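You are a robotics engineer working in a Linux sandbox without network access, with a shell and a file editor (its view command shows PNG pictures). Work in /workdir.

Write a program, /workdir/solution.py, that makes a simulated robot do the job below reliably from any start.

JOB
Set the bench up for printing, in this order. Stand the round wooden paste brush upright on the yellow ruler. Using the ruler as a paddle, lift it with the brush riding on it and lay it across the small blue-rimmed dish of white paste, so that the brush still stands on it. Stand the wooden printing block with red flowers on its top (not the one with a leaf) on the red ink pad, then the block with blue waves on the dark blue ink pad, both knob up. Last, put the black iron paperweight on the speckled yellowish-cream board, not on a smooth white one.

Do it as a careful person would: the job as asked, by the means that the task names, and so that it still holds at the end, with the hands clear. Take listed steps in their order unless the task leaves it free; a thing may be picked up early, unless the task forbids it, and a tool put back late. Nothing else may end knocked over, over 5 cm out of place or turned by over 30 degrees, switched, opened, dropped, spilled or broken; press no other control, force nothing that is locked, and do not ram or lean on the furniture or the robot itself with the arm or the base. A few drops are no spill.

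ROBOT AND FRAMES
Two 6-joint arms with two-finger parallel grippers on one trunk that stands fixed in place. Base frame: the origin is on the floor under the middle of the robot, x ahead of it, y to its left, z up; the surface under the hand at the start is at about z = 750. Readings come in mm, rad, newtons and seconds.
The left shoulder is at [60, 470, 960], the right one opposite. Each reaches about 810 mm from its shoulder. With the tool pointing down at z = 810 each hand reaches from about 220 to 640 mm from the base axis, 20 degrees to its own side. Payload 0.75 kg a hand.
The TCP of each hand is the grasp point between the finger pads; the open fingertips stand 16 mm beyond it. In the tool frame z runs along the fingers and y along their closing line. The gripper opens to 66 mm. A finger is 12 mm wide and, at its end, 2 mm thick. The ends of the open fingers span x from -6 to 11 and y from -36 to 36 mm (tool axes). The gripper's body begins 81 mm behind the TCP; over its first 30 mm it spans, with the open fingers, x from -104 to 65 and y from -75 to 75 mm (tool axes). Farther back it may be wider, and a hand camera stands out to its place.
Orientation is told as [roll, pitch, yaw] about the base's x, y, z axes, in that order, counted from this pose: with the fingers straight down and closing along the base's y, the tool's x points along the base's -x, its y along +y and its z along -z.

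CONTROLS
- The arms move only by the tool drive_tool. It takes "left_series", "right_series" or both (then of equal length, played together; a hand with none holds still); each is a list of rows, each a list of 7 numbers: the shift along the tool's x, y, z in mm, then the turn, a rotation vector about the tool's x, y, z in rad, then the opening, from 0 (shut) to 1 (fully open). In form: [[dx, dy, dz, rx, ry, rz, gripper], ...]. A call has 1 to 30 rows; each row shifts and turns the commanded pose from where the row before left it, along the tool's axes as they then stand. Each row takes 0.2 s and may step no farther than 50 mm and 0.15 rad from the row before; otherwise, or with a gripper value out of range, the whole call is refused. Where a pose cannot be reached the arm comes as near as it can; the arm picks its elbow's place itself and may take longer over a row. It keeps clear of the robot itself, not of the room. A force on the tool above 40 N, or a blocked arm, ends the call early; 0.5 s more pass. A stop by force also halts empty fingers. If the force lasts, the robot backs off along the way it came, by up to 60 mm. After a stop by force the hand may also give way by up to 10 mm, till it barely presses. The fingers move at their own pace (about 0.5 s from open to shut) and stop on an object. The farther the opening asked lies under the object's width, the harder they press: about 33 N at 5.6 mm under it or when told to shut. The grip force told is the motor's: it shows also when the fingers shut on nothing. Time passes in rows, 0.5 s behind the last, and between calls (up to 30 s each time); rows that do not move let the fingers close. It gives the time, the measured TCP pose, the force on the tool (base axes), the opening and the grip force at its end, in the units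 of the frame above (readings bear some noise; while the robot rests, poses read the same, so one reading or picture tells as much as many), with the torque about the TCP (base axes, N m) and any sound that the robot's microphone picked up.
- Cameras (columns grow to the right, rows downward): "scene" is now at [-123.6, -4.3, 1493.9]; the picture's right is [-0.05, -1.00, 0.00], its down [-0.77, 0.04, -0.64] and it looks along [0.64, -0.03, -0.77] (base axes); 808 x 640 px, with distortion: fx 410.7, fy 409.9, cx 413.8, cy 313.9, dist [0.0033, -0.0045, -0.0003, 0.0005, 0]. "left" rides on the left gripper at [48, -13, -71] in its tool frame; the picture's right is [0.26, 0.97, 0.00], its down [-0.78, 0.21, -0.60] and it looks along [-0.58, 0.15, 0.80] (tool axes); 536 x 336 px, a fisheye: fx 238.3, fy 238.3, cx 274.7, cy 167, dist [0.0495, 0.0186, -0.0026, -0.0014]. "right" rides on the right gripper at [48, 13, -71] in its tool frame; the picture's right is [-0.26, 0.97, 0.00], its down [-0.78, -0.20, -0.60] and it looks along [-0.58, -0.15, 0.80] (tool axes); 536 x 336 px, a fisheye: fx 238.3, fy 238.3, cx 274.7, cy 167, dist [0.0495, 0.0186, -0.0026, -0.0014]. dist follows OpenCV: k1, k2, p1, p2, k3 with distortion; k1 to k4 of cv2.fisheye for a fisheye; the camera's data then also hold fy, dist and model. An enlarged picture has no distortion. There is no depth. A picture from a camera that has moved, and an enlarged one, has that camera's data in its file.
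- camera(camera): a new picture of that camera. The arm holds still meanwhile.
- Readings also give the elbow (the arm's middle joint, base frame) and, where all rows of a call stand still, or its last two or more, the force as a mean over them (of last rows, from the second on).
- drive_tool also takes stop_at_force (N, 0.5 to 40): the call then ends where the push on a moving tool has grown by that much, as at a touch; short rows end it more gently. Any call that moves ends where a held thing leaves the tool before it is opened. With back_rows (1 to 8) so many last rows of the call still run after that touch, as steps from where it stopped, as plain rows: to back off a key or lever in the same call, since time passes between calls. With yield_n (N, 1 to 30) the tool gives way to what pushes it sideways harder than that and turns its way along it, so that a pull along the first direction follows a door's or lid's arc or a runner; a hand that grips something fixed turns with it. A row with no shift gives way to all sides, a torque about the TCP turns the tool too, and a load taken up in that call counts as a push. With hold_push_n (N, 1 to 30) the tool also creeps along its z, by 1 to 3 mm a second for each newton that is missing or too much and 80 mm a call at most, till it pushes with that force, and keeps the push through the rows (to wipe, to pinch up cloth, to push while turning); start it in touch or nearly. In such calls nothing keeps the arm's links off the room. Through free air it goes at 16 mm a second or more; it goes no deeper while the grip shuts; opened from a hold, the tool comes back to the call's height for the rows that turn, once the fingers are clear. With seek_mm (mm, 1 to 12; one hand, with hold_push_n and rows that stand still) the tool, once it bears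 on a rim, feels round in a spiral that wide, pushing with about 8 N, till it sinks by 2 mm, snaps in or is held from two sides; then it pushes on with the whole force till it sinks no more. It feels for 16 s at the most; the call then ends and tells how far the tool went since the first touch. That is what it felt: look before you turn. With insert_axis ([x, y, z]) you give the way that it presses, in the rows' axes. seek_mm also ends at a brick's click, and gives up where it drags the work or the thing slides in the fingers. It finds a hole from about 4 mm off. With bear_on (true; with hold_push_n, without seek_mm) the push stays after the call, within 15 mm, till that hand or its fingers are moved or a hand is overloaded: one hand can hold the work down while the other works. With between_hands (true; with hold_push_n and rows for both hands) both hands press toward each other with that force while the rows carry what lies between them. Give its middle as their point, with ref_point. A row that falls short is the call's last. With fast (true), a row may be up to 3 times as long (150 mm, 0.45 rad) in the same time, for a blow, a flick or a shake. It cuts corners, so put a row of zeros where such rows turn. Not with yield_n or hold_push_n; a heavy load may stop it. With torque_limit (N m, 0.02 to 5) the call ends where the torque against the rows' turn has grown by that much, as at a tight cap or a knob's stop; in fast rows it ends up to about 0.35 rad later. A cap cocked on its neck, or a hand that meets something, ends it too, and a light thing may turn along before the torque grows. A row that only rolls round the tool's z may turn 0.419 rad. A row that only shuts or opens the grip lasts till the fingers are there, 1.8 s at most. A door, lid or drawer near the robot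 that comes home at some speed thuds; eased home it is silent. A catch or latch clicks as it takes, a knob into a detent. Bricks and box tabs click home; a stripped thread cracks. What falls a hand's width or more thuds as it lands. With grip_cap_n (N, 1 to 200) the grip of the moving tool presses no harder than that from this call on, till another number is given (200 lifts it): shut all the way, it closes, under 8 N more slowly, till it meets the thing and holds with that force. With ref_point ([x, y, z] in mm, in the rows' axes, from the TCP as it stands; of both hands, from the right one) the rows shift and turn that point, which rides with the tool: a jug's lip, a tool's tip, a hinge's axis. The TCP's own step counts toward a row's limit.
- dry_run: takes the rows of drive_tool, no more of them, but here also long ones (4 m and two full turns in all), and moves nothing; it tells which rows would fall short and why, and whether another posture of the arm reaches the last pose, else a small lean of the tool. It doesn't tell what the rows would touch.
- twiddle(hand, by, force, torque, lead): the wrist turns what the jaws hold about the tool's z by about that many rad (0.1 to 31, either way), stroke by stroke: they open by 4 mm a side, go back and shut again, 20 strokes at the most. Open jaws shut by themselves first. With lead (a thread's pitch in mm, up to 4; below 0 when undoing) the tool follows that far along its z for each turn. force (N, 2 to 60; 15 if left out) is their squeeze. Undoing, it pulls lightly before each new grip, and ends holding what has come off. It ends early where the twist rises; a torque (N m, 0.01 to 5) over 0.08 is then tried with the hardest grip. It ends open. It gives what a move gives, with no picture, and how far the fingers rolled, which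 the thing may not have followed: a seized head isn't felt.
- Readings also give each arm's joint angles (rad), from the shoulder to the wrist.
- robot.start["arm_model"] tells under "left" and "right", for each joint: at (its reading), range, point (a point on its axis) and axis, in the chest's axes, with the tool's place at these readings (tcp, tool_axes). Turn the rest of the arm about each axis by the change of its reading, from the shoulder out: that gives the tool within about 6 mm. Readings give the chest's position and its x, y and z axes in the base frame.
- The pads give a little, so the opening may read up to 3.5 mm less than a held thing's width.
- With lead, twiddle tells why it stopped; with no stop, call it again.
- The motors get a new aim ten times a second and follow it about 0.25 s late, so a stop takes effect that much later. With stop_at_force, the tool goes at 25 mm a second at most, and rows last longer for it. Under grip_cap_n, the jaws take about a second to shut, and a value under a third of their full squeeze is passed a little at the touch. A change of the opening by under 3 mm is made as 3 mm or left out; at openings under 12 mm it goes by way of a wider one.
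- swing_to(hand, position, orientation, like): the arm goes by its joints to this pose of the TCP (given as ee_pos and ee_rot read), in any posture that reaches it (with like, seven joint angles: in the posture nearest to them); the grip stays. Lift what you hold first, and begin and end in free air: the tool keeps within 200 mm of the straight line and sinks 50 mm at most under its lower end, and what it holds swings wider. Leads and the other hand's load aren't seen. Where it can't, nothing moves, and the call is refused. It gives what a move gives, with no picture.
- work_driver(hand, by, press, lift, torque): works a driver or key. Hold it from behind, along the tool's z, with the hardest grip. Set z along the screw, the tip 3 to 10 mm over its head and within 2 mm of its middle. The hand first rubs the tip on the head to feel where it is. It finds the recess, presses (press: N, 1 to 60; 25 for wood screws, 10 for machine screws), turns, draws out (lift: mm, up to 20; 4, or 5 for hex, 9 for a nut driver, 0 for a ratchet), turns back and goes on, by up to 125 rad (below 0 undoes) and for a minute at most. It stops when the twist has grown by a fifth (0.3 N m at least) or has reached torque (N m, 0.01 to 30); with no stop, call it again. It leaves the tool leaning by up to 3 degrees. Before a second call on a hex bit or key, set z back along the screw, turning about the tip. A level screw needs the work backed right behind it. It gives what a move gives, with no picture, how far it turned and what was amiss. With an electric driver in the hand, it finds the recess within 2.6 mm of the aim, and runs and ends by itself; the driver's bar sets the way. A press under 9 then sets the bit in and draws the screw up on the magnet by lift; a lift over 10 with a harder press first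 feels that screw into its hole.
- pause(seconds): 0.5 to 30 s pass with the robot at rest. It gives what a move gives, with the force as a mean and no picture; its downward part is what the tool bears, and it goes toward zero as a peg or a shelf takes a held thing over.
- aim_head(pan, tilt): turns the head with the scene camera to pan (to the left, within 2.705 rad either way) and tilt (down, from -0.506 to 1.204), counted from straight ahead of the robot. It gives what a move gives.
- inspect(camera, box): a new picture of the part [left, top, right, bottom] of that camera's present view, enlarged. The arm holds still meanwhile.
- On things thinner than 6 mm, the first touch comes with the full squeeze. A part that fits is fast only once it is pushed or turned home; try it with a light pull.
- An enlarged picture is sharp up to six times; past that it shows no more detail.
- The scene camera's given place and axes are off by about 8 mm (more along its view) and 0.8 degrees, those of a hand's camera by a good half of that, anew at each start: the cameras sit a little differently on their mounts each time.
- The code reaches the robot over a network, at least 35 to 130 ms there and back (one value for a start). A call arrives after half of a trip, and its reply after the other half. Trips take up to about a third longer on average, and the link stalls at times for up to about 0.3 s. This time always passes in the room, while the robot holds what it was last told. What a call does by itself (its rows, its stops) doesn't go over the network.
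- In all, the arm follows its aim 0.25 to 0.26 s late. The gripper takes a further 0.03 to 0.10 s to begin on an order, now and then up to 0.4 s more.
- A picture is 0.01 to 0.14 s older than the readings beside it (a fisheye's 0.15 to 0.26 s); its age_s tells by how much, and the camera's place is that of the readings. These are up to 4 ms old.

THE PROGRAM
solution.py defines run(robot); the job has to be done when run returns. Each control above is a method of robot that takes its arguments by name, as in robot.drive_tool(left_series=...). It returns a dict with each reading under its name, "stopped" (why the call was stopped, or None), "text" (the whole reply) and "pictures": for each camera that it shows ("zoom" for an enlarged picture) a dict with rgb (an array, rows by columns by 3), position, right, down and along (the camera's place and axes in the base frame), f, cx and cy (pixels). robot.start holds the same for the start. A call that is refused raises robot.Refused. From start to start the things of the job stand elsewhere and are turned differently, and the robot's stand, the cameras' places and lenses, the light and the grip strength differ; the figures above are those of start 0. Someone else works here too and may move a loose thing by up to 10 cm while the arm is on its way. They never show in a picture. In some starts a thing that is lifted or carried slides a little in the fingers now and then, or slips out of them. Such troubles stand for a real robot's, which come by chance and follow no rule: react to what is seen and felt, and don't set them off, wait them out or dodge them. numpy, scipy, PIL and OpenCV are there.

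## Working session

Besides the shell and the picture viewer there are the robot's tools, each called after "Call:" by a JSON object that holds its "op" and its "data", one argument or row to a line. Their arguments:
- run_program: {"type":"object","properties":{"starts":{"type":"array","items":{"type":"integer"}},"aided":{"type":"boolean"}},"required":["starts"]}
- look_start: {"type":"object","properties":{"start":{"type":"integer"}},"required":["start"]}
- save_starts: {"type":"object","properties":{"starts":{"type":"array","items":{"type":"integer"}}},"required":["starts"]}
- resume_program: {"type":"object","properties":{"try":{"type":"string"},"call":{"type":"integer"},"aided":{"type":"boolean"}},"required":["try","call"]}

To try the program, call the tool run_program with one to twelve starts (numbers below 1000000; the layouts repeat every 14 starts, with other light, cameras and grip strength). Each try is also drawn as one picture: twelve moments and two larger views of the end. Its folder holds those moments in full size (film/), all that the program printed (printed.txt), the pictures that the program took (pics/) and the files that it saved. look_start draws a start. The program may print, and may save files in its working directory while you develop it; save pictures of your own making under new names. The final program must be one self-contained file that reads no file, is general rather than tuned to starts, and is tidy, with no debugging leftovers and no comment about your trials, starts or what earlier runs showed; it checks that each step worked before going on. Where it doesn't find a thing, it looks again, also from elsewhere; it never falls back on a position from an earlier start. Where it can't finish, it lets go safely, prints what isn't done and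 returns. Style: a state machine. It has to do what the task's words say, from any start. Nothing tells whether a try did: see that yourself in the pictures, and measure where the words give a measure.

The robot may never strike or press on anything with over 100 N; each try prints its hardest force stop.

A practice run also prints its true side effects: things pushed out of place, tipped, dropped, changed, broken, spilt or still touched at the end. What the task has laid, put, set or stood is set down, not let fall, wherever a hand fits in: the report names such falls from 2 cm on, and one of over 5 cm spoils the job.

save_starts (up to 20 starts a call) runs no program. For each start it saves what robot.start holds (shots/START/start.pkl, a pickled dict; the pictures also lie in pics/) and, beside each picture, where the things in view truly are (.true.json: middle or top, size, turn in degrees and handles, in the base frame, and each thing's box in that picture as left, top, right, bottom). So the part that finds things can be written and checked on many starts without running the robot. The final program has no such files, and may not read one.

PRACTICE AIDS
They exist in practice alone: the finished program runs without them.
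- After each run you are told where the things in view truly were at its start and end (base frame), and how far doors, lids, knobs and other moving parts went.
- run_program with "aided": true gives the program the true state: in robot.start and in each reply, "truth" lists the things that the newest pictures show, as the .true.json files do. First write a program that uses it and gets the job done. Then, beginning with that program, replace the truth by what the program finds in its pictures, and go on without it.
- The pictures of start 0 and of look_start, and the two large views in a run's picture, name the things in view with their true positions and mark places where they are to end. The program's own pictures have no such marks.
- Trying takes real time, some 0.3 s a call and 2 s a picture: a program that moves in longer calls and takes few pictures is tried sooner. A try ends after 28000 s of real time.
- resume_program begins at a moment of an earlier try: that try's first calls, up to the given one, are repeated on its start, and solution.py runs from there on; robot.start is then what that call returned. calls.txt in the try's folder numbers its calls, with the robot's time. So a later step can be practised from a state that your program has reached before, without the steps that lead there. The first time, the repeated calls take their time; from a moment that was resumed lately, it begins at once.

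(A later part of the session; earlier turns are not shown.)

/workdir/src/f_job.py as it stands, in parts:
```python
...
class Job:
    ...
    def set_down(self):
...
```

Call:
{"op": "run_program", "data": {
  "starts": [0,1,2,3,4,5,6,7,8,9,10,11],
  "aided": true
}}

```text
start 0: the program ran to its end; ended at 397 s after 290 calls; force stops 0; side effects: none; picture: runs/011_start0/film.png
truly, at the start (base frame, mm): round paste brush middle [416.0, 229.0, 797.0], turned 147.0 degrees; ruler middle [320.0, -50.0, 751.0], turned -90.0 degrees; dish of rice paste middle [406.0, -27.0, 761.0], turned 89.0 degrees; plum printing block middle [275.0, -265.0, 786.0], turned 169.0 degrees; red pigment pad middle [536.0, -335.0, 759.0], turned 156.0 degrees; wave printing block middle [435.0, -198.0, 786.0], turned -100.0 degrees; indigo pigment pad middle [540.0, -160.0, 759.0], turned -90.0 degrees; iron paperweight middle [291.0, 166.0, 770.0], turned -134.0 degrees; rough cream art board middle [575.0, 253.0, 751.0], turned 90.0 degrees; sponge middle [550.0, 115.0, 766.0]; kitchen scale tare button middle [624.0, -175.0, 769.0], slid to -0.0 (shut 0.0, open 2.0); rinsing bowl middle [730.0, 130.0, 784.0], turned -90.0 degrees; blank art board middle [560.0, 410.0, 751.0], turned -92.0 degrees; kitchen scale middle [710.0, -120.0, 759.0], turned -90.0 degrees
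truly, at the end (base frame, mm): round paste brush middle [405.0, -25.0, 822.0], turned 76.0 degrees; ruler middle [406.0, -28.0, 773.0], turned -150.0 degrees; dish of rice paste middle [406.0, -27.0, 761.0], turned 89.0 degrees; plum printing block middle [537.0, -336.0, 804.0], turned 156.0 degrees; red pigment pad middle [536.0, -335.0, 759.0], turned 156.0 degrees; wave printing block middle [540.0, -161.0, 804.0], turned -92.0 degrees; indigo pigment pad middle [540.0, -160.0, 759.0], turned -90.0 degrees; iron paperweight middle [577.0, 254.0, 772.0], turned -104.0 degrees; rough cream art board middle [575.0, 253.0, 751.0], turned 90.0 degrees; pink cards in an open sleeve middle [320.0, -600.0, 751.0], turned -90.0 degrees; blue wave gift box lid middle [540.0, -590.0, 779.0], turned -88.0 degrees; blue wave gift box middle [540.0, -590.0, 770.0], turned -88.0 degrees; blank art board middle [560.0, 560.0, 751.0], turned -87.0 degrees; wave paper offcut middle [540.0, 675.0, 750.0], turned -6.0 degrees; blank art board middle [560.0, 410.0, 751.0], turned -92.0 degrees; cream pulp coaster middle [540.0, 770.0, 751.0], turned -85.0 degrees
truly, parts that move: kitchen scale tare button slides from 0 (shut) to 2 (open) mm: -0 at the start, -0 to -0 on the way, -0 at the end; sealer arm turns from -28 (shut) to 0 (open) degrees: -28 at the start, -28 to -28 on the way, -28 at the end; sealer timer dial turns from -60 (shut) to 60 (open) degrees: -60 at the start, -60 to -60 on the way, -60 at the end; right bench drawer slides from 0 (shut) to 360 (open) mm: 0 at the start, 0 to 0 on the way, 0 at the end
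397 The bench is set up.

start 1: the program ran to its end; ended at 488 s after 338 calls; force stops 0; side effects: none; picture: runs/011_start1/film.png
truly, at the start (base frame, mm): round paste brush middle [422.0, 121.0, 797.0], turned 146.0 degrees; ruler middle [320.0, 18.0, 751.0], turned 95.0 degrees; dish of rice paste middle [450.0, 19.0, 761.0], turned -81.0 degrees; plum printing block middle [337.0, -239.0, 786.0], turned -152.0 degrees; red pigment pad middle [512.0, -306.0, 759.0], turned -140.0 degrees; wave printing block middle [394.0, -116.0, 786.0], turned -99.0 degrees; indigo pigment pad middle [540.0, -110.0, 759.0], turned -90.0 degrees; iron paperweight middle [234.0, 124.0, 770.0], turned -34.0 degrees; rough cream art board middle [415.0, 300.0, 751.0], turned 178.0 degrees; sponge middle [550.0, 165.0, 766.0]; kitchen scale tare button middle [624.0, -125.0, 769.0], slid to -0.0 (shut 0.0, open 2.0)
truly, at the end (base frame, mm): round paste brush middle [459.0, 19.0, 822.0], turned -124.0 degrees; ruler middle [452.0, 18.0, 773.0], turned -165.0 degrees; dish of rice paste middle [450.0, 19.0, 761.0], turned -81.0 degrees; plum printing block middle [511.0, -306.0, 804.0], turned -139.0 degrees; red pigment pad middle [512.0, -306.0, 759.0], turned -140.0 degrees; wave printing block middle [539.0, -110.0, 804.0], turned -89.0 degrees; indigo pigment pad middle [540.0, -110.0, 759.0], turned -90.0 degrees; iron paperweight middle [416.0, 299.0, 772.0], turned -36.0 degrees; rough cream art board middle [415.0, 300.0, 751.0], turned 178.0 degrees; pink cards in an open sleeve middle [320.0, -550.0, 751.0], turned -90.0 degrees; blue wave gift box lid middle [540.0, -540.0, 779.0], turned -88.0 degrees; blue wave gift box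 middle [540.0, -540.0, 770.0], turned -88.0 degrees; blank art board middle [560.0, 460.0, 751.0], turned -92.0 degrees; blank art board middle [560.0, 610.0, 751.0], turned -87.0 degrees; wave paper offcut middle [540.0, 725.0, 750.0], turned -6.0 degrees; cream pulp coaster middle [540.0, 820.0, 751.0], turned -85.0 degrees
truly, parts that move: kitchen scale tare button slides from 0 (shut) to 2 (open) mm: -0 at the start, -0 to -0 on the way, -0 at the end; right bench drawer slides from 0 (shut) to 360 (open) mm: 0 at the start, 0 to 0 on the way, 0 at the end; sealer arm turns from -28 (shut) to 0 (open) degrees: -28 at the start, -28 to -28 on the way, -28 at the end; sealer timer dial turns from -60 (shut) to 60 (open) degrees: -60 at the start, -60 to -60 on the way, -60 at the end; middle bench drawer slides from 0 (shut) to 360 (open) mm: 0 at the start, 0 to 0 on the way, 0 at the end
231 In state carry: stopped in row 6 (left hand): the held thing left the tool; the commanded pose is now the measured one
231 In state redirect: the hand does not hold the ruler
275 In state carry: stopped in row 7 (left hand): the held thing left the tool; the commanded pose is now the measured one
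275 In state redirect: the hand does not hold the ruler
487 The bench is set up.

start 2: the program ran to its end; ended at 1212 s after 780 calls; force stops 0; side effects: paste brush tipped; picture: runs/011_start2/film.png
truly, at the start (base frame, mm): round paste brush middle [403.0, 55.0, 797.0], turned 14.0 degrees; ruler middle [273.0, -37.0, 751.0], turned -116.0 degrees; dish of rice paste middle [527.0, -22.0, 761.0], turned 171.0 degrees; plum printing block middle [307.0, -309.0, 786.0], turned 2.0 degrees; red pigment pad middle [474.0, -328.0, 759.0], turned 114.0 degrees; wave printing block middle [408.0, -152.0, 786.0], turned -32.0 degrees; indigo pigment pad middle [521.0, -162.0, 759.0], turned 0.0 degrees; iron paperweight middle [327.0, 196.0, 770.0], turned -156.0 degrees; rough cream art board middle [487.0, 259.0, 751.0], turned 163.0 degrees; sponge middle [550.0, 115.0, 766.0]; kitchen scale tare button middle [624.0, -175.0, 769.0], slid to -0.0 (shut 0.0, open 2.0); kitchen scale middle [710.0, -120.0, 759.0], turned -90.0 degrees
truly, at the end (base frame, mm): round paste brush middle [310.0, 16.0, 770.0], turned 63.0 degrees; ruler middle [386.0, -55.0, 765.0], turned -148.0 degrees; dish of rice paste middle [527.0, -22.0, 761.0], turned 171.0 degrees; plum printing block middle [307.0, -309.0, 786.0], turned 2.0 degrees; red pigment pad middle [474.0, -328.0, 759.0], turned 114.0 degrees; wave printing block middle [408.0, -152.0, 786.0], turned -32.0 degrees; indigo pigment pad middle [521.0, -162.0, 759.0], turned 0.0 degrees; iron paperweight middle [327.0, 196.0, 770.0], turned -156.0 degrees; rough cream art board middle [487.0, 259.0, 751.0], turned 163.0 degrees; pink cards in an open sleeve middle [320.0, -600.0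, 751.0], turned -90.0 degrees; blue wave gift box lid middle [540.0, -590.0, 779.0], turned -88.0 degrees; blue wave gift box middle [540.0, -590.0, 770.0], turned -88.0 degrees; blank art board middle [560.0, 560.0, 751.0], turned -87.0 degrees; wave paper offcut middle [540.0, 675.0, 750.0], turned -6.0 degrees; blank art board middle [560.0, 410.0, 751.0], turned -92.0 degrees; cream pulp coaster middle [540.0, 770.0, 751.0], turned -85.0 degrees
truly, parts that move: kitchen scale tare button slides from 0 (shut) to 2 (open) mm: -0 at the start, -0 to -0 on the way, -0 at the end; middle bench drawer slides from 0 (shut) to 360 (open) mm: 0 at the start, 0 to 0 on the way, 0 at the end; right bench drawer slides from 0 (shut) to 360 (open) mm: 0 at the start, 0 to 0 on the way, 0 at the end; sealer arm turns from -28 (shut) to 0 (open) degrees: -28 at the start, -28 to -28 on the way, -28 at the end; sealer timer dial turns from -60 (shut) to 60 (open) degrees: -60 at the start, -60 to -60 on the way, -60 at the end
554 In state approach: a thing is not where it was
686 In state approach: a thing is not where it was
818 In state approach: a thing is not where it was
955 In state approach: a thing is not where it was
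1088 In state approach: a thing is not where it was
1212 Not done: the brush on the ruler; the ruler on the dish; the flower block on the red pad; the wave block on the blue pad; the paperweight on the cream board.

start 3: the program ran to its end; ended at 369 s after 234 calls; force stops 0; side effects: none; picture: runs/011_start3/film.png
truly, at the start (base frame, mm): round paste brush middle [363.0, 190.0, 797.0], turned 7.0 degrees; ruler middle [258.0, -38.0, 751.0], turned 80.0 degrees; dish of rice paste middle [388.0, 55.0, 761.0], turned -162.0 degrees; plum printing block middle [346.0, -323.0, 786.0], turned 46.0 degrees; red pigment pad middle [511.0, -266.0, 759.0], turned -6.0 degrees; wave printing block middle [351.0, -192.0, 786.0], turned 68.0 degrees; indigo pigment pad middle [540.0, -110.0, 759.0], turned -90.0 degrees; iron paperweight middle [411.0, 302.0, 770.0], turned 155.0 degrees; rough cream art board middle [555.0, 310.0, 751.0], turned -88.0 degrees; sponge middle [550.0, 165.0, 766.0]; kitchen scale tare button middle [624.0, -125.0, 769.0], slid to -0.0 (shut 0.0, open 2.0); kitchen scale middle [710.0, -70.0, 759.0], turned -90.0 degrees; blank art board middle [560.0, 460.0, 751.0], turned -92.0 degrees; rinsing bowl middle [730.0, 180.0, 784.0], turned -90.0 degrees; pink cards in an open sleeve middle [320.0, -550.0, 751.0], turned -90.0 degrees; blue wave gift box lid middle [540.0, -540.0, 779.0], turned -88.0 degrees
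truly, at the end (base frame, mm): round paste brush middle [257.0, -38.0, 800.0], turned -4.0 degrees; ruler middle [258.0, -38.0, 751.0], turned 80.0 degrees; dish of rice paste middle [388.0, 55.0, 761.0], turned -162.0 degrees; plum printing block middle [346.0, -323.0, 786.0], turned 46.0 degrees; red pigment pad middle [511.0, -266.0, 759.0], turned -6.0 degrees; wave printing block middle [351.0, -192.0, 786.0], turned 68.0 degrees; indigo pigment pad middle [540.0, -110.0, 759.0], turned -90.0 degrees; iron paperweight middle [411.0, 302.0, 770.0], turned 155.0 degrees; rough cream art board middle [555.0, 310.0, 751.0], turned -88.0 degrees; pink cards in an open sleeve middle [320.0, -550.0, 751.0], turned -90.0 degrees; blue wave gift box lid middle [540.0, -540.0, 779.0], turned -88.0 degrees; blue wave gift box middle [540.0, -540.0, 770.0], turned -88.0 degrees; blank art board middle [560.0, 610.0, 751.0], turned -87.0 degrees; blank art board middle [560.0, 460.0, 751.0], turned -92.0 degrees; wave paper offcut middle [540.0, 725.0, 750.0], turned -6.0 degrees; cream pulp coaster middle [540.0, 820.0, 751.0], turned -85.0 degrees
truly, parts that move: kitchen scale tare button slides from 0 (shut) to 2 (open) mm: -0 at the start, -0 to -0 on the way, -0 at the end; middle bench drawer slides from 0 (shut) to 360 (open) mm: 0 at the start, 0 to 0 on the way, 0 at the end; right bench drawer slides from 0 (shut) to 360 (open) mm: 0 at the start, 0 to 0 on the way, 0 at the end; sealer arm turns from -28 (shut) to 0 (open) degrees: -28 at the start, -28 to -28 on the way, -28 at the end; sealer timer dial turns from -60 (shut) to 60 (open) degrees: -60 at the start, -60 to -60 on the way, -60 at the end
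211 In state approach: a thing is not where it was
240 In state approach: a thing is not where it was
269 In state approach: a thing is not where it was
298 In state approach: a thing is not where it was
327 In state approach: a thing is not where it was
357 In state approach: a thing is not where it was
368 Not done: the ruler on the dish; the flower block on the red pad; the wave block on the blue pad; the paperweight on the cream board.

start 4: the program ran to its end; ended at 477 s after 344 calls; force stops 0; side effects: none; picture: runs/011_start4/film.png
truly, at the start (base frame, mm): round paste brush middle [458.0, 63.0, 797.0], turned -131.0 degrees; ruler middle [334.0, -134.0, 751.0], turned 101.0 degrees; dish of rice paste middle [468.0, -53.0, 761.0], turned -3.0 degrees; plum printing block middle [408.0, -374.0, 786.0], turned 124.0 degrees; red pigment pad middle [592.0, -300.0, 759.0], turned -19.0 degrees; wave printing block middle [433.0, -206.0, 786.0], turned 171.0 degrees; indigo pigment pad middle [590.0, -160.0, 759.0], turned -90.0 degrees; iron paperweight middle [319.0, 183.0, 770.0], turned -64.0 degrees; rough cream art board middle [604.0, 241.0, 751.0], turned 102.0 degrees; blue wave gift box lid middle [590.0, -590.0, 779.0], turned -88.0 degrees; blue wave gift box middle [590.0, -590.0, 770.0], turned -88.0 degrees; pink cards in an open sleeve middle [370.0, -600.0, 751.0], turned -90.0 degrees; right bench drawer middle [478.0, -364.0, 630.0], slid to 0.0 (shut 0.0, open 360.0); kitchen scale tare button middle [674.0, -175.0, 769.0], slid to -0.0 (shut 0.0, open 2.0); sealer arm middle [850.0, -477.0, 894.0], turned to -28.0 degrees (shut -28.0, open 0.0); sponge middle [600.0, 115.0, 766.0]
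truly, at the end (base frame, mm): round paste brush middle [473.0, -55.0, 822.0], turned 112.0 degrees; ruler middle [469.0, -54.0, 773.0], turned 35.0 degrees; dish of rice paste middle [468.0, -53.0, 761.0], turned -3.0 degrees; plum printing block middle [594.0, -300.0, 804.0], turned 161.0 degrees; red pigment pad middle [592.0, -300.0, 759.0], turned -19.0 degrees; wave printing block middle [589.0, -160.0, 804.0], turned 90.0 degrees; indigo pigment pad middle [590.0, -160.0, 759.0], turned -90.0 degrees; iron paperweight middle [606.0, 242.0, 772.0], turned -81.0 degrees; rough cream art board middle [604.0, 241.0, 751.0], turned 102.0 degrees; pink cards in an open sleeve middle [370.0, -600.0, 751.0], turned -90.0 degrees; blue wave gift box lid middle [590.0, -590.0, 779.0], turned -88.0 degrees; blue wave gift box middle [590.0, -590.0, 770.0], turned -88.0 degrees; blank art board middle [610.0, 560.0, 751.0], turned -87.0 degrees; wave paper offcut middle [590.0, 675.0, 750.0], turned -6.0 degrees; blank art board middle [610.0, 410.0, 751.0], turned -92.0 degrees; cream pulp coaster middle [590.0, 770.0, 751.0], turned -85.0 degrees
truly, parts that move: right bench drawer slides from 0 (shut) to 360 (open) mm: 0 at the start, 0 to 0 on the way, 0 at the end; kitchen scale tare button slides from 0 (shut) to 2 (open) mm: -0 at the start, -0 to -0 on the way, -0 at the end; sealer arm turns from -28 (shut) to 0 (open) degrees: -28 at the start, -28 to -28 on the way, -28 at the end; middle bench drawer slides from 0 (shut) to 360 (open) mm: 0 at the start, 0 to 0 on the way, 0 at the end
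273 In state approach: a thing is not where it was
476 The bench is set up.

start 5: the program ran to its end; ended at 388 s after 286 calls; force stops 0; side effects: none; picture: runs/011_start5/film.png
truly, at the start (base frame, mm): round paste brush middle [388.0, 4.0, 797.0], turned -59.0 degrees; ruler middle [309.0, -157.0, 751.0], turned 86.0 degrees; dish of rice paste middle [501.0, -61.0, 761.0], turned 122.0 degrees; plum printing block middle [276.0, -387.0, 786.0], turned -15.0 degrees; red pigment pad middle [442.0, -422.0, 759.0], turned -91.0 degrees; wave printing block middle [396.0, -210.0, 786.0], turned 65.0 degrees; indigo pigment pad middle [521.0, -236.0, 759.0], turned -104.0 degrees; iron paperweight middle [266.0, 103.0, 770.0], turned -106.0 degrees; rough cream art board middle [498.0, 198.0, 751.0], turned 77.0 degrees; kitchen scale tare button middle [624.0, -225.0, 769.0], slid to -0.0 (shut 0.0, open 2.0); blue wave gift box lid middle [540.0, -640.0, 779.0], turned -88.0 degrees; pink cards in an open sleeve middle [320.0, -650.0, 751.0], turned -90.0 degrees; blue wave gift box middle [540.0, -640.0, 770.0], turned -88.0 degrees; sponge middle [550.0, 65.0, 766.0]; kitchen scale middle [710.0, -170.0, 759.0], turned -90.0 degrees; sealer arm middle [800.0, -527.0, 894.0], turned to -28.0 degrees (shut -28.0, open 0.0)
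truly, at the end (base frame, mm): round paste brush middle [450.0, -98.0, 822.0], turned -115.0 degrees; ruler middle [449.0, -97.0, 773.0], turned 20.0 degrees; dish of rice paste middle [447.0, -94.0, 761.0], turned 123.0 degrees; plum printing block middle [441.0, -424.0, 804.0], turned -1.0 degrees; red pigment pad middle [442.0, -422.0, 759.0], turned -91.0 degrees; wave printing block middle [520.0, -238.0, 804.0], turned 77.0 degrees; indigo pigment pad middle [521.0, -236.0, 759.0], turned -104.0 degrees; iron paperweight middle [501.0, 197.0, 772.0], turned -105.0 degrees; rough cream art board middle [498.0, 198.0, 751.0], turned 77.0 degrees; pink cards in an open sleeve middle [320.0, -650.0, 751.0], turned -90.0 degrees; blue wave gift box lid middle [540.0, -640.0, 779.0], turned -88.0 degrees; blue wave gift box middle [540.0, -640.0, 770.0], turned -88.0 degrees; wave paper offcut middle [540.0, 625.0, 750.0], turned -6.0 degrees; blank art board middle [560.0, 510.0, 751.0], turned -87.0 degrees; cream pulp coaster middle [540.0, 720.0, 751.0], turned -85.0 degrees; blank art board middle [560.0, 360.0, 751.0], turned -92.0 degrees
truly, parts that move: kitchen scale tare button slides from 0 (shut) to 2 (open) mm: -0 at the start, -0 to -0 on the way, -0 at the end; sealer arm turns from -28 (shut) to 0 (open) degrees: -28 at the start, -28 to -28 on the way, -28 at the end; right bench drawer slides from 0 (shut) to 360 (open) mm: 0 at the start, 0 to 0 on the way, 0 at the end; middle bench drawer slides from 0 (shut) to 360 (open) mm: 0 at the start, 0 to 0 on the way, 0 at the end; sealer timer dial turns from -60 (shut) to 60 (open) degrees: -60 at the start, -60 to -60 on the way, -60 at the end
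387 The bench is set up.

start 6: the program ran to its end; ended at 440 s after 364 calls; force stops 0; side effects: none; picture: runs/011_start6/film.png
truly, at the start (base frame, mm): round paste brush middle [375.0, -78.0, 797.0], turned -108.0 degrees; ruler middle [311.0, -66.0, 751.0], turned 88.0 degrees; dish of rice paste middle [520.0, -71.0, 761.0], turned -162.0 degrees; plum printing block middle [306.0, -400.0, 786.0], turned -112.0 degrees; red pigment pad middle [527.0, -403.0, 759.0], turned 169.0 degrees; wave printing block middle [391.0, -245.0, 786.0], turned 71.0 degrees; indigo pigment pad middle [540.0, -210.0, 759.0], turned -90.0 degrees; iron paperweight middle [393.0, 56.0, 770.0], turned 33.0 degrees; rough cream art board middle [483.0, 207.0, 751.0], turned 62.0 degrees; sponge middle [550.0, 65.0, 766.0]; kitchen scale tare button middle [624.0, -225.0, 769.0], slid to -0.0 (shut 0.0, open 2.0); pink cards in an open sleeve middle [320.0, -650.0, 751.0], turned -90.0 degrees; rinsing bowl middle [730.0, 80.0, 784.0], turned -90.0 degrees; blue wave gift box lid middle [540.0, -640.0, 779.0], turned -88.0 degrees
truly, at the end (base frame, mm): round paste brush middle [523.0, -69.0, 822.0], turned -168.0 degrees; ruler middle [522.0, -70.0, 773.0], turned 29.0 degrees; dish of rice paste middle [520.0, -71.0, 761.0], turned -162.0 degrees; plum printing block middle [528.0, -404.0, 804.0], turned -101.0 degrees; red pigment pad middle [527.0, -403.0, 759.0], turned 169.0 degrees; wave printing block middle [542.0, -211.0, 804.0], turned 89.0 degrees; indigo pigment pad middle [540.0, -210.0, 759.0], turned -90.0 degrees; iron paperweight middle [481.0, 218.0, 772.0], turned 50.0 degrees; rough cream art board middle [483.0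, 207.0, 751.0], turned 62.0 degrees; pink cards in an open sleeve middle [320.0, -650.0, 751.0], turned -90.0 degrees; blue wave gift box lid middle [540.0, -640.0, 779.0], turned -88.0 degrees; blue wave gift box middle [540.0, -640.0, 770.0], turned -88.0 degrees; wave paper offcut middle [540.0, 625.0, 750.0], turned -6.0 degrees; blank art board middle [560.0, 510.0, 751.0], turned -87.0 degrees; cream pulp coaster middle [540.0, 720.0, 751.0], turned -85.0 degrees; blank art board middle [560.0, 360.0, 751.0], turned -92.0 degrees
truly, parts that move: kitchen scale tare button slides from 0 (shut) to 2 (open) mm: -0 at the start, -0 to -0 on the way, -0 at the end; right bench drawer slides from 0 (shut) to 360 (open) mm: 0 at the start, 0 to 0 on the way, 0 at the end; middle bench drawer slides from 0 (shut) to 360 (open) mm: 0 at the start, 0 to 0 on the way, 0 at the end; sealer arm turns from -28 (shut) to 0 (open) degrees: -28 at the start, -28 to -28 on the way, -28 at the end; sealer timer dial turns from -60 (shut) to 60 (open) degrees: -60 at the start, -60 to -60 on the way, -60 at the end
440 The bench is set up.

start 7: the program ran to its end; ended at 404 s after 297 calls; force stops 0; side effects: none; picture: runs/011_start7/film.png
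truly, at the start (base frame, mm): round paste brush middle [371.0, 170.0, 797.0], turned 108.0 degrees; ruler middle [292.0, -13.0, 751.0], turned 91.0 degrees; dish of rice paste middle [409.0, -29.0, 761.0], turned -75.0 degrees; plum printing block middle [273.0, -386.0, 786.0], turned 51.0 degrees; red pigment pad middle [517.0, -318.0, 759.0], turned 12.0 degrees; wave printing block middle [402.0, -161.0, 786.0], turned -98.0 degrees; indigo pigment pad middle [540.0, -160.0, 759.0], turned -90.0 degrees; iron paperweight middle [391.0, 278.0, 770.0], turned 42.0 degrees; rough cream art board middle [525.0, 240.0, 751.0], turned -80.0 degrees; sponge middle [550.0, 115.0, 766.0]; kitchen scale tare button middle [624.0, -175.0, 769.0], slid to -0.0 (shut 0.0, open 2.0); kitchen scale middle [710.0, -120.0, 759.0], turned -90.0 degrees; rinsing bowl middle [730.0, 130.0, 784.0], turned -90.0 degrees; blank art board middle [560.0, 410.0, 751.0], turned -92.0 degrees; blue wave gift box lid middle [540.0, -590.0, 779.0], turned -88.0 degrees; blue wave gift box middle [540.0, -590.0, 770.0], turned -88.0 degrees
truly, at the end (base frame, mm): round paste brush middle [407.0, -29.0, 822.0], turned 28.0 degrees; ruler middle [408.0, -30.0, 773.0], turned 25.0 degrees; dish of rice paste middle [409.0, -29.0, 761.0], turned -75.0 degrees; plum printing block middle [516.0, -317.0, 804.0], turned 10.0 degrees; red pigment pad middle [517.0, -318.0, 759.0], turned 12.0 degrees; wave printing block middle [541.0, -161.0, 804.0], turned -91.0 degrees; indigo pigment pad middle [540.0, -160.0, 759.0], turned -90.0 degrees; iron paperweight middle [526.0, 239.0, 772.0], turned 36.0 degrees; rough cream art board middle [525.0, 240.0, 751.0], turned -80.0 degrees; pink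 cards in an open sleeve middle [320.0, -600.0, 751.0], turned -90.0 degrees; blue wave gift box lid middle [540.0, -590.0, 779.0], turned -88.0 degrees; blue wave gift box middle [540.0, -590.0, 770.0], turned -88.0 degrees; blank art board middle [560.0, 560.0, 751.0], turned -87.0 degrees; wave paper offcut middle [540.0, 675.0, 750.0], turned -6.0 degrees; blank art board middle [560.0, 410.0, 751.0], turned -92.0 degrees; cream pulp coaster middle [540.0, 770.0, 751.0], turned -85.0 degrees
truly, parts that move: kitchen scale tare button slides from 0 (shut) to 2 (open) mm: -0 at the start, -0 to -0 on the way, -0 at the end; middle bench drawer slides from 0 (shut) to 360 (open) mm: 0 at the start, 0 to 0 on the way, 0 at the end; right bench drawer slides from 0 (shut) to 360 (open) mm: 0 at the start, 0 to 0 on the way, 0 at the end; sealer arm turns from -28 (shut) to 0 (open) degrees: -28 at the start, -28 to -28 on the way, -28 at the end; sealer timer dial turns from -60 (shut) to 60 (open) degrees: -60 at the start, -60 to -60 on the way, -60 at the end
262 In state approach: a thing is not where it was
404 The bench is set up.

start 8: the program ran to its end; ended at 440 s after 301 calls; force stops 0; side effects: none; picture: runs/011_start8/film.png
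truly, at the start (base frame, mm): round paste brush middle [415.0, 174.0, 797.0], turned -150.0 degrees; ruler middle [283.0, -113.0, 751.0], turned 81.0 degrees; dish of rice paste middle [448.0, -63.0, 761.0], turned -131.0 degrees; plum printing block middle [268.0, -373.0, 786.0], turned 145.0 degrees; red pigment pad middle [413.0, -357.0, 759.0], turned -160.0 degrees; wave printing block middle [423.0, -237.0, 786.0], turned -92.0 degrees; indigo pigment pad middle [540.0, -210.0, 759.0], turned -90.0 degrees; iron paperweight middle [309.0, 103.0, 770.0], turned -93.0 degrees; rough cream art board middle [555.0, 210.0, 751.0], turned -88.0 degrees; sponge middle [550.0, 65.0, 766.0]; kitchen scale tare button middle [624.0, -225.0, 769.0], slid to -0.0 (shut 0.0, open 2.0); blank art board middle [560.0, 360.0, 751.0], turned -92.0 degrees; kitchen scale middle [710.0, -170.0, 759.0], turned -90.0 degrees; pink cards in an open sleeve middle [320.0, -650.0, 751.0], turned -90.0 degrees; rinsing bowl middle [730.0, 80.0, 784.0], turned -90.0 degrees; blue wave gift box lid middle [540.0, -640.0, 779.0], turned -88.0 degrees
truly, at the end (base frame, mm): round paste brush middle [446.0, -65.0, 822.0], turned 165.0 degrees; ruler middle [449.0, -64.0, 773.0], turned 14.0 degrees; dish of rice paste middle [448.0, -63.0, 761.0], turned -131.0 degrees; plum printing block middle [412.0, -357.0, 804.0], turned 112.0 degrees; red pigment pad middle [413.0, -357.0, 759.0], turned -160.0 degrees; wave printing block middle [541.0, -209.0, 804.0], turned -90.0 degrees; indigo pigment pad middle [540.0, -210.0, 759.0], turned -90.0 degrees; iron paperweight middle [557.0, 210.0, 772.0], turned -92.0 degrees; rough cream art board middle [555.0, 210.0, 751.0], turned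 -88.0 degrees; pink cards in an open sleeve middle [320.0, -650.0, 751.0], turned -90.0 degrees; blue wave gift box lid middle [540.0, -640.0, 779.0], turned -88.0 degrees; blue wave gift box middle [540.0, -640.0, 770.0], turned -88.0 degrees; wave paper offcut middle [540.0, 625.0, 750.0], turned -6.0 degrees; blank art board middle [560.0, 510.0, 751.0], turned -87.0 degrees; cream pulp coaster middle [540.0, 720.0, 751.0], turned -85.0 degrees; blank art board middle [560.0, 360.0, 751.0], turned -92.0 degrees
truly, parts that move: kitchen scale tare button slides from 0 (shut) to 2 (open) mm: -0 at the start, -0 to -0 on the way, -0 at the end; right bench drawer slides from 0 (shut) to 360 (open) mm: 0 at the start, 0 to 0 on the way, 0 at the end; middle bench drawer slides from 0 (shut) to 360 (open) mm: 0 at the start, 0 to 0 on the way, 0 at the end
324 In state approach: a thing is not where it was
440 The bench is set up.

start 9: the program ran to its end; ended at 1080 s after 684 calls; force stops 0; side effects: paste brush tipped; paste dish was pushed out of place; ruler was let fall 2 cm into its place; picture: runs/011_start9/film.png
truly, at the start (base frame, mm): round paste brush middle [430.0, 211.0, 797.0], turned -34.0 degrees; ruler middle [267.0, -29.0, 751.0], turned -81.0 degrees; dish of rice paste middle [409.0, 18.0, 761.0], turned -179.0 degrees; plum printing block middle [301.0, -327.0, 786.0], turned -174.0 degrees; red pigment pad middle [505.0, -282.0, 759.0], turned -16.0 degrees; wave printing block middle [391.0, -109.0, 786.0], turned 58.0 degrees; indigo pigment pad middle [540.0, -110.0, 759.0], turned -90.0 degrees; iron paperweight middle [301.0, 198.0, 770.0], turned 4.0 degrees; rough cream art board middle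 [541.0, 309.0, 751.0], turned 94.0 degrees; kitchen scale tare button middle [624.0, -125.0, 769.0], slid to -0.0 (shut 0.0, open 2.0); sponge middle [550.0, 165.0, 766.0]
truly, at the end (base frame, mm): round paste brush middle [322.0, 79.0, 770.0], turned -91.0 degrees; ruler middle [428.0, 70.0, 767.0], turned -79.0 degrees; dish of rice paste middle [495.0, -8.0, 761.0], turned 150.0 degrees; plum printing block middle [301.0, -327.0, 786.0], turned -174.0 degrees; red pigment pad middle [505.0, -282.0, 759.0], turned -16.0 degrees; wave printing block middle [391.0, -109.0, 786.0], turned 58.0 degrees; indigo pigment pad middle [540.0, -110.0, 759.0], turned -90.0 degrees; iron paperweight middle [301.0, 198.0, 770.0], turned 4.0 degrees; rough cream art board middle [541.0, 309.0, 751.0], turned 94.0 degrees; pink cards in an open sleeve middle [320.0, -550.0, 751.0], turned -90.0 degrees; blue wave gift box lid middle [540.0, -540.0, 779.0], turned -88.0 degrees; blue wave gift box middle [540.0, -540.0, 770.0], turned -88.0 degrees; blank art board middle [560.0, 610.0, 751.0], turned -87.0 degrees; blank art board middle [560.0, 460.0, 751.0], turned -92.0 degrees; wave paper offcut middle [540.0, 725.0, 750.0], turned -6.0 degrees; cream pulp coaster middle [540.0, 820.0, 751.0], turned -85.0 degrees
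truly, parts that move: kitchen scale tare button slides from 0 (shut) to 2 (open) mm: -0 at the start, -0 to -0 on the way, -0 at the end; middle bench drawer slides from 0 (shut) to 360 (open) mm: 0 at the start, 0 to 0 on the way, 0 at the end; right bench drawer slides from 0 (shut) to 360 (open) mm: 0 at the start, 0 to 0 on the way, 0 at the end; sealer arm turns from -28 (shut) to 0 (open) degrees: -28 at the start, -28 to -28 on the way, -28 at the end; sealer timer dial turns from -60 (shut) to 60 (open) degrees: -60 at the start, -60 to -60 on the way, -60 at the end
306 In state carry: stopped in row 9 (left hand): the held thing left the tool; the commanded pose is now the measured one
306 In state redirect: the hand does not hold the ruler
437 In state approach: a thing is not where it was
567 In state approach: a thing is not where it was
696 In state approach: a thing is not where it was
830 In state approach: a thing is not where it was
961 In state approach: a thing is not where it was
1080 Not done: the brush on the ruler; the ruler on the dish; the flower block on the red pad; the wave block on the blue pad; the paperweight on the cream board.

start 10: the program ran to its end; ended at 422 s after 298 calls; force stops 0; side effects: none; picture: runs/011_start10/film.png
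truly, at the start (base frame, mm): round paste brush middle [391.0, 90.0, 797.0], turned 129.0 degrees; ruler middle [320.0, -50.0, 751.0], turned -90.0 degrees; dish of rice paste middle [424.0, -24.0, 761.0], turned 40.0 degrees; plum printing block middle [339.0, -333.0, 786.0], turned 35.0 degrees; red pigment pad middle [494.0, -385.0, 759.0], turned -12.0 degrees; wave printing block middle [388.0, -197.0, 786.0], turned 108.0 degrees; indigo pigment pad middle [521.0, -246.0, 759.0], turned 81.0 degrees; iron paperweight middle [242.0, 181.0, 770.0], turned -178.0 degrees; rough cream art board middle [501.0, 269.0, 751.0], turned -4.0 degrees; sponge middle [550.0, 115.0, 766.0]; kitchen scale tare button middle [624.0, -175.0, 769.0], slid to -0.0 (shut 0.0, open 2.0); kitchen scale middle [710.0, -120.0, 759.0], turned -90.0 degrees
truly, at the end (base frame, mm): round paste brush middle [426.0, -25.0, 822.0], turned 154.0 degrees; ruler middle [425.0, -23.0, 773.0], turned -50.0 degrees; dish of rice paste middle [424.0, -24.0, 761.0], turned 40.0 degrees; plum printing block middle [494.0, -385.0, 804.0], turned -12.0 degrees; red pigment pad middle [494.0, -385.0, 759.0], turned -12.0 degrees; wave printing block middle [520.0, -247.0, 804.0], turned 79.0 degrees; indigo pigment pad middle [521.0, -246.0, 759.0], turned 81.0 degrees; iron paperweight middle [503.0, 268.0, 772.0], turned 178.0 degrees; rough cream art board middle [501.0, 269.0, 751.0], turned -4.0 degrees; pink cards in an open sleeve middle [320.0, -600.0, 751.0], turned -90.0 degrees; blue wave gift box lid middle [540.0, -590.0, 779.0], turned -88.0 degrees; blue wave gift box middle [540.0, -590.0, 770.0], turned -88.0 degrees; blank art board middle [560.0, 560.0, 751.0], turned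 -87.0 degrees; wave paper offcut middle [540.0, 675.0, 750.0], turned -6.0 degrees; blank art board middle [560.0, 410.0, 751.0], turned -92.0 degrees; cream pulp coaster middle [540.0, 770.0, 751.0], turned -85.0 degrees
truly, parts that move: kitchen scale tare button slides from 0 (shut) to 2 (open) mm: -0 at the start, -0 to -0 on the way, -0 at the end; right bench drawer slides from 0 (shut) to 360 (open) mm: 0 at the start, 0 to 0 on the way, 0 at the end; middle bench drawer slides from 0 (shut) to 360 (open) mm: 0 at the start, 0 to 0 on the way, 0 at the end; sealer arm turns from -28 (shut) to 0 (open) degrees: -28 at the start, -28 to -28 on the way, -28 at the end; sealer timer dial turns from -60 (shut) to 60 (open) degrees: -60 at the start, -60 to -60 on the way, -60 at the end
421 The bench is set up.

start 11: the program ran to its end; ended at 467 s after 335 calls; force stops 0; side effects: none; picture: runs/011_start11/film.png
truly, at the start (base frame, mm): round paste brush middle [375.0, 196.0, 797.0], turned 57.0 degrees; ruler middle [328.0, -79.0, 751.0], turned 94.0 degrees; dish of rice paste middle [468.0, -49.0, 761.0], turned -177.0 degrees; plum printing block middle [277.0, -387.0, 786.0], turned 57.0 degrees; red pigment pad middle [533.0, -409.0, 759.0], turned -87.0 degrees; wave printing block middle [377.0, -332.0, 786.0], turned 170.0 degrees; indigo pigment pad middle [540.0, -210.0, 759.0], turned -90.0 degrees; iron paperweight middle [285.0, 184.0, 770.0], turned 90.0 degrees; rough cream art board middle [508.0, 205.0, 751.0], turned 100.0 degrees; sponge middle [550.0, 65.0, 766.0]; kitchen scale tare button middle [624.0, -225.0, 769.0], slid to -0.0 (shut 0.0, open 2.0); blank art board middle [560.0, 360.0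, 751.0], turned -92.0 degrees; rinsing bowl middle [730.0, 80.0, 784.0], turned -90.0 degrees; blue wave gift box lid middle [540.0, -640.0, 779.0], turned -88.0 degrees
truly, at the end (base frame, mm): round paste brush middle [467.0, -51.0, 822.0], turned -9.0 degrees; ruler middle [469.0, -49.0, 773.0], turned 9.0 degrees; dish of rice paste middle [468.0, -49.0, 761.0], turned -177.0 degrees; plum printing block middle [533.0, -408.0, 804.0], turned 92.0 degrees; red pigment pad middle [533.0, -409.0, 759.0], turned -87.0 degrees; wave printing block middle [540.0, -209.0, 804.0], turned 180.0 degrees; indigo pigment pad middle [540.0, -210.0, 759.0], turned -90.0 degrees; iron paperweight middle [510.0, 204.0, 772.0], turned 100.0 degrees; rough cream art board middle [508.0, 205.0, 751.0], turned 100.0 degrees; pink cards in an open sleeve middle [320.0, -650.0, 751.0], turned -90.0 degrees; blue wave gift box lid middle [540.0, -640.0, 779.0], turned -88.0 degrees; blue wave gift box middle [540.0, -640.0, 770.0], turned -88.0 degrees; wave paper offcut middle [540.0, 625.0, 750.0], turned -6.0 degrees; blank art board middle [560.0, 510.0, 751.0], turned -87.0 degrees; cream pulp coaster middle [540.0, 720.0, 751.0], turned -85.0 degrees; blank art board middle [560.0, 360.0, 751.0], turned -92.0 degrees
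truly, parts that move: kitchen scale tare button slides from 0 (shut) to 2 (open) mm: -0 at the start, -0 to -0 on the way, -0 at the end; middle bench drawer slides from 0 (shut) to 360 (open) mm: 0 at the start, 0 to 0 on the way, 0 at the end; right bench drawer slides from 0 (shut) to 360 (open) mm: 0 at the start, 0 to 0 on the way, 0 at the end; sealer arm turns from -28 (shut) to 0 (open) degrees: -28 at the start, -28 to -28 on the way, -28 at the end; sealer timer dial turns from -60 (shut) to 60 (open) degrees: -60 at the start, -60 to -60 on the way, -60 at the end
466 The bench is set up.
```

```bash
cd /workdir
for s in 0 1 2 3 4 5 6 7 8 9 10 11; do echo == $s; grep -E "TRUEMOVE|STOP|PRINT" runs/011_start$s/log.txt | cut -c1-170 | head -9; done
```

```text
== 0
   1.9   TRUEMOVE blank art board [560.0, 560.0, 751.0] -87.0 -> [560.0, 410.0, 751.0] -92.0 0
   3.8   TRUEMOVE blank art board [560.0, 410.0, 751.0] -92.0 -> [560.0, 560.0, 751.0] -87.0 0
   3.8   TRUEMOVE blank art board [560.0, 560.0, 751.0] -87.0 -> [560.0, 410.0, 751.0] -92.0 0
   4.9   TRUEMOVE blank art board [560.0, 410.0, 751.0] -92.0 -> [560.0, 560.0, 751.0] -87.0 0
   4.9   TRUEMOVE blank art board [560.0, 560.0, 751.0] -87.0 -> [560.0, 410.0, 751.0] -92.0 0
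   4.9   TRUEMOVE blank art board [560.0, 410.0, 751.0] -92.0 -> [560.0, 560.0, 751.0] -87.0 0
   4.9   TRUEMOVE blank art board [560.0, 560.0, 751.0] -87.0 -> [560.0, 410.0, 751.0] -92.0 0
   4.9   TRUEMOVE blank art board [560.0, 410.0, 751.0] -92.0 -> [560.0, 560.0, 751.0] -87.0 0
   4.9   TRUEMOVE blank art board [560.0, 560.0, 751.0] -87.0 -> [560.0, 410.0, 751.0] -92.0 0
== 1
   2.1   TRUEMOVE blank art board [560.0, 610.0, 751.0] -87.0 -> [560.0, 460.0, 751.0] -92.0 0
   4.1   TRUEMOVE blank art board [560.0, 460.0, 751.0] -92.0 -> [560.0, 610.0, 751.0] -87.0 0
   4.1   TRUEMOVE blank art board [560.0, 610.0, 751.0] -87.0 -> [560.0, 460.0, 751.0] -92.0 0
   5.3   TRUEMOVE blank art board [560.0, 460.0, 751.0] -92.0 -> [560.0, 610.0, 751.0] -87.0 0
   5.3   TRUEMOVE blank art board [560.0, 610.0, 751.0] -87.0 -> [560.0, 460.0, 751.0] -92.0 0
   5.3   TRUEMOVE blank art board [560.0, 460.0, 751.0] -92.0 -> [560.0, 610.0, 751.0] -87.0 0
   5.3   TRUEMOVE blank art board [560.0, 610.0, 751.0] -87.0 -> [560.0, 460.0, 751.0] -92.0 0
   5.3   TRUEMOVE blank art board [560.0, 460.0, 751.0] -92.0 -> [560.0, 610.0, 751.0] -87.0 0
   5.3   TRUEMOVE blank art board [560.0, 610.0, 751.0] -87.0 -> [560.0, 460.0, 751.0] -92.0 0
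== 2
   2.1   TRUEMOVE blank art board [560.0, 560.0, 751.0] -87.0 -> [560.0, 410.0, 751.0] -92.0 0
   4.1   TRUEMOVE blank art board [560.0, 410.0, 751.0] -92.0 -> [560.0, 560.0, 751.0] -87.0 0
   4.1   TRUEMOVE blank art board [560.0, 560.0, 751.0] -87.0 -> [560.0, 410.0, 751.0] -92.0 0
   5.3   TRUEMOVE blank art board [560.0, 410.0, 751.0] -92.0 -> [560.0, 560.0, 751.0] -87.0 0
   5.3   TRUEMOVE blank art board [560.0, 560.0, 751.0] -87.0 -> [560.0, 410.0, 751.0] -92.0 0
   5.3   TRUEMOVE blank art board [560.0, 410.0, 751.0] -92.0 -> [560.0, 560.0, 751.0] -87.0 0
   5.3   TRUEMOVE blank art board [560.0, 560.0, 751.0] -87.0 -> [560.0, 410.0, 751.0] -92.0 0
   5.3   TRUEMOVE blank art board [560.0, 410.0, 751.0] -92.0 -> [560.0, 560.0, 751.0] -87.0 0
   5.3   TRUEMOVE blank art board [560.0, 560.0, 751.0] -87.0 -> [560.0, 410.0, 751.0] -92.0 0
== 3
   1.9   TRUEMOVE blank art board [560.0, 460.0, 751.0] -92.0 -> [560.0, 610.0, 751.0] -87.0 0
   3.8   TRUEMOVE blank art board [560.0, 610.0, 751.0] -87.0 -> [560.0, 460.0, 751.0] -92.0 0
   3.8   TRUEMOVE blank art board [560.0, 460.0, 751.0] -92.0 -> [560.0, 610.0, 751.0] -87.0 0
   4.9   TRUEMOVE blank art board [560.0, 610.0, 751.0] -87.0 -> [560.0, 460.0, 751.0] -92.0 0
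   4.9   TRUEMOVE blank art board [560.0, 460.0, 751.0] -92.0 -> [560.0, 610.0, 751.0] -87.0 0
   4.9   TRUEMOVE blank art board [560.0, 610.0, 751.0] -87.0 -> [560.0, 460.0, 751.0] -92.0 0
   4.9   TRUEMOVE blank art board [560.0, 460.0, 751.0] -92.0 -> [560.0, 610.0, 751.0] -87.0 0
   4.9   TRUEMOVE blank art board [560.0, 610.0, 751.0] -87.0 -> [560.0, 460.0, 751.0] -92.0 0
   4.9   TRUEMOVE blank art board [560.0, 460.0, 751.0] -92.0 -> [560.0, 610.0, 751.0] -87.0 0
== 4
   3.8   TRUEMOVE blank art board [610.0, 560.0, 751.0] -87.0 -> [610.0, 410.0, 751.0] -92.0 0
   5.0   TRUEMOVE blank art board [610.0, 410.0, 751.0] -92.0 -> [610.0, 560.0, 751.0] -87.0 0
   5.0   TRUEMOVE blank art board [610.0, 560.0, 751.0] -87.0 -> [610.0, 410.0, 751.0] -92.0 0
   5.0   TRUEMOVE blank art board [610.0, 410.0, 751.0] -92.0 -> [610.0, 560.0, 751.0] -87.0 0
   5.0   TRUEMOVE blank art board [610.0, 560.0, 751.0] -87.0 -> [610.0, 410.0, 751.0] -92.0 0
   5.0   TRUEMOVE blank art board [610.0, 410.0, 751.0] -92.0 -> [610.0, 560.0, 751.0] -87.0 0
   5.0   TRUEMOVE blank art board [610.0, 560.0, 751.0] -87.0 -> [610.0, 410.0, 751.0] -92.0 0
   5.0   TRUEMOVE blank art board [610.0, 410.0, 751.0] -92.0 -> [610.0, 560.0, 751.0] -87.0 0
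   5.0   TRUEMOVE blank art board [610.0, 560.0, 751.0] -87.0 -> [610.0, 410.0, 751.0] -92.0 0
== 5
   4.2   TRUEMOVE blank art board [560.0, 510.0, 751.0] -87.0 -> [560.0, 360.0, 751.0] -92.0 0
   5.5   TRUEMOVE blank art board [560.0, 360.0, 751.0] -92.0 -> [560.0, 510.0, 751.0] -87.0 0
   5.5   TRUEMOVE blank art board [560.0, 510.0, 751.0] -87.0 -> [560.0, 360.0, 751.0] -92.0 0
   5.5   TRUEMOVE blank art board [560.0, 360.0, 751.0] -92.0 -> [560.0, 510.0, 751.0] -87.0 0
   5.5   TRUEMOVE blank art board [560.0, 510.0, 751.0] -87.0 -> [560.0, 360.0, 751.0] -92.0 0
   5.5   TRUEMOVE blank art board [560.0, 360.0, 751.0] -92.0 -> [560.0, 510.0, 751.0] -87.0 0
   5.5   TRUEMOVE blank art board [560.0, 510.0, 751.0] -87.0 -> [560.0, 360.0, 751.0] -92.0 0
   5.5   TRUEMOVE blank art board [560.0, 360.0, 751.0] -92.0 -> [560.0, 510.0, 751.0] -87.0 0
   5.5   TRUEMOVE blank art board [560.0, 510.0, 751.0] -87.0 -> [560.0, 360.0, 751.0] -92.0 0
== 6
   2.3   TRUEMOVE blank art board [560.0, 510.0, 751.0] -87.0 -> [560.0, 360.0, 751.0] -92.0 0
   3.9   TRUEMOVE blank art board [560.0, 360.0, 751.0] -92.0 -> [560.0, 510.0, 751.0] -87.0 0
   3.9   TRUEMOVE blank art board [560.0, 510.0, 751.0] -87.0 -> [560.0, 360.0, 751.0] -92.0 0
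   5.1   TRUEMOVE blank art board [560.0, 360.0, 751.0] -92.0 -> [560.0, 510.0, 751.0] -87.0 0
   5.1   TRUEMOVE blank art board [560.0, 510.0, 751.0] -87.0 -> [560.0, 360.0, 751.0] -92.0 0
   5.1   TRUEMOVE blank art board [560.0, 360.0, 751.0] -92.0 -> [560.0, 510.0, 751.0] -87.0 0
   5.1   TRUEMOVE blank art board [560.0, 510.0, 751.0] -87.0 -> [560.0, 360.0, 751.0] -92.0 0
   5.1   TRUEMOVE blank art board [560.0, 360.0, 751.0] -92.0 -> [560.0, 510.0, 751.0] -87.0 0
   5.1   TRUEMOVE blank art board [560.0, 510.0, 751.0] -87.0 -> [560.0, 360.0, 751.0] -92.0 0
== 7
   2.0   TRUEMOVE blank art board [560.0, 560.0, 751.0] -87.0 -> [560.0, 410.0, 751.0] -92.0 0
   3.8   TRUEMOVE blank art board [560.0, 410.0, 751.0] -92.0 -> [560.0, 560.0, 751.0] -87.0 0
   3.8   TRUEMOVE blank art board [560.0, 560.0, 751.0] -87.0 -> [560.0, 410.0, 751.0] -92.0 0
   4.9   TRUEMOVE blank art board [560.0, 410.0, 751.0] -92.0 -> [560.0, 560.0, 751.0] -87.0 0
   4.9   TRUEMOVE blank art board [560.0, 560.0, 751.0] -87.0 -> [560.0, 410.0, 751.0] -92.0 0
   4.9   TRUEMOVE blank art board [560.0, 410.0, 751.0] -92.0 -> [560.0, 560.0, 751.0] -87.0 0
   4.9   TRUEMOVE blank art board [560.0, 560.0, 751.0] -87.0 -> [560.0, 410.0, 751.0] -92.0 0
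   4.9   TRUEMOVE blank art board [560.0, 410.0, 751.0] -92.0 -> [560.0, 560.0, 751.0] -87.0 0
   4.9   TRUEMOVE blank art board [560.0, 560.0, 751.0] -87.0 -> [560.0, 410.0, 751.0] -92.0 0
== 8
   2.2   TRUEMOVE blank art board [560.0, 510.0, 751.0] -87.0 -> [560.0, 360.0, 751.0] -92.0 0
   3.9   TRUEMOVE blank art board [560.0, 360.0, 751.0] -92.0 -> [560.0, 510.0, 751.0] -87.0 0
   3.9   TRUEMOVE blank art board [560.0, 510.0, 751.0] -87.0 -> [560.0, 360.0, 751.0] -92.0 0
   5.2   TRUEMOVE blank art board [560.0, 360.0, 751.0] -92.0 -> [560.0, 510.0, 751.0] -87.0 0
   5.2   TRUEMOVE blank art board [560.0, 510.0, 751.0] -87.0 -> [560.0, 360.0, 751.0] -92.0 0
   5.2   TRUEMOVE blank art board [560.0, 360.0, 751.0] -92.0 -> [560.0, 510.0, 751.0] -87.0 0
   5.2   TRUEMOVE blank art board [560.0, 510.0, 751.0] -87.0 -> [560.0, 360.0, 751.0] -92.0 0
   5.2   TRUEMOVE blank art board [560.0, 360.0, 751.0] -92.0 -> [560.0, 510.0, 751.0] -87.0 0
   5.2   TRUEMOVE blank art board [560.0, 510.0, 751.0] -87.0 -> [560.0, 360.0, 751.0] -92.0 0
== 9
   2.2   TRUEMOVE blank art board [560.0, 610.0, 751.0] -87.0 -> [560.0, 460.0, 751.0] -92.0 0
   4.3   TRUEMOVE blank art board [560.0, 460.0, 751.0] -92.0 -> [560.0, 610.0, 751.0] -87.0 0
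   4.3   TRUEMOVE blank art board [560.0, 610.0, 751.0] -87.0 -> [560.0, 460.0, 751.0] -92.0 0
   5.5   TRUEMOVE blank art board [560.0, 460.0, 751.0] -92.0 -> [560.0, 610.0, 751.0] -87.0 0
   5.5   TRUEMOVE blank art board [560.0, 610.0, 751.0] -87.0 -> [560.0, 460.0, 751.0] -92.0 0
   5.5   TRUEMOVE blank art board [560.0, 460.0, 751.0] -92.0 -> [560.0, 610.0, 751.0] -87.0 0
   5.5   TRUEMOVE blank art board [560.0, 610.0, 751.0] -87.0 -> [560.0, 460.0, 751.0] -92.0 0
   5.5   TRUEMOVE blank art board [560.0, 460.0, 751.0] -92.0 -> [560.0, 610.0, 751.0] -87.0 0
   5.5   TRUEMOVE blank art board [560.0, 610.0, 751.0] -87.0 -> [560.0, 460.0, 751.0] -92.0 0
== 10
   2.2   TRUEMOVE blank art board [560.0, 560.0, 751.0] -87.0 -> [560.0, 410.0, 751.0] -92.0 0
   4.1   TRUEMOVE blank art board [560.0, 410.0, 751.0] -92.0 -> [560.0, 560.0, 751.0] -87.0 0
   4.1   TRUEMOVE blank art board [560.0, 560.0, 751.0] -87.0 -> [560.0, 410.0, 751.0] -92.0 0
   5.3   TRUEMOVE blank art board [560.0, 410.0, 751.0] -92.0 -> [560.0, 560.0, 751.0] -87.0 0
   5.3   TRUEMOVE blank art board [560.0, 560.0, 751.0] -87.0 -> [560.0, 410.0, 751.0] -92.0 0
   5.3   TRUEMOVE blank art board [560.0, 410.0, 751.0] -92.0 -> [560.0, 560.0, 751.0] -87.0 0
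   5.3   TRUEMOVE blank art board [560.0, 560.0, 751.0] -87.0 -> [560.0, 410.0, 751.0] -92.0 0
   5.3   TRUEMOVE blank art board [560.0, 410.0, 751.0] -92.0 -> [560.0, 560.0, 751.0] -87.0 0
   5.3   TRUEMOVE blank art board [560.0, 560.0, 751.0] -87.0 -> [560.0, 410.0, 751.0] -92.0 0
== 11
   2.2   TRUEMOVE blank art board [560.0, 510.0, 751.0] -87.0 -> [560.0, 360.0, 751.0] -92.0 0
   3.8   TRUEMOVE blank art board [560.0, 360.0, 751.0] -92.0 -> [560.0, 510.0, 751.0] -87.0 0
   3.8   TRUEMOVE blank art board [560.0, 510.0, 751.0] -87.0 -> [560.0, 360.0, 751.0] -92.0 0
   5.0   TRUEMOVE blank art board [560.0, 360.0, 751.0] -92.0 -> [560.0, 510.0, 751.0] -87.0 0
   5.0   TRUEMOVE blank art board [560.0, 510.0, 751.0] -87.0 -> [560.0, 360.0, 751.0] -92.0 0
   5.0   TRUEMOVE blank art board [560.0, 360.0, 751.0] -92.0 -> [560.0, 510.0, 751.0] -87.0 0
   5.0   TRUEMOVE blank art board [560.0, 510.0, 751.0] -87.0 -> [560.0, 360.0, 751.0] -92.0 0
   5.0   TRUEMOVE blank art board [560.0, 360.0, 751.0] -92.0 -> [560.0, 510.0, 751.0] -87.0 0
   5.0   TRUEMOVE blank art board [560.0, 510.0, 751.0] -87.0 -> [560.0, 360.0, 751.0] -92.0 0
```

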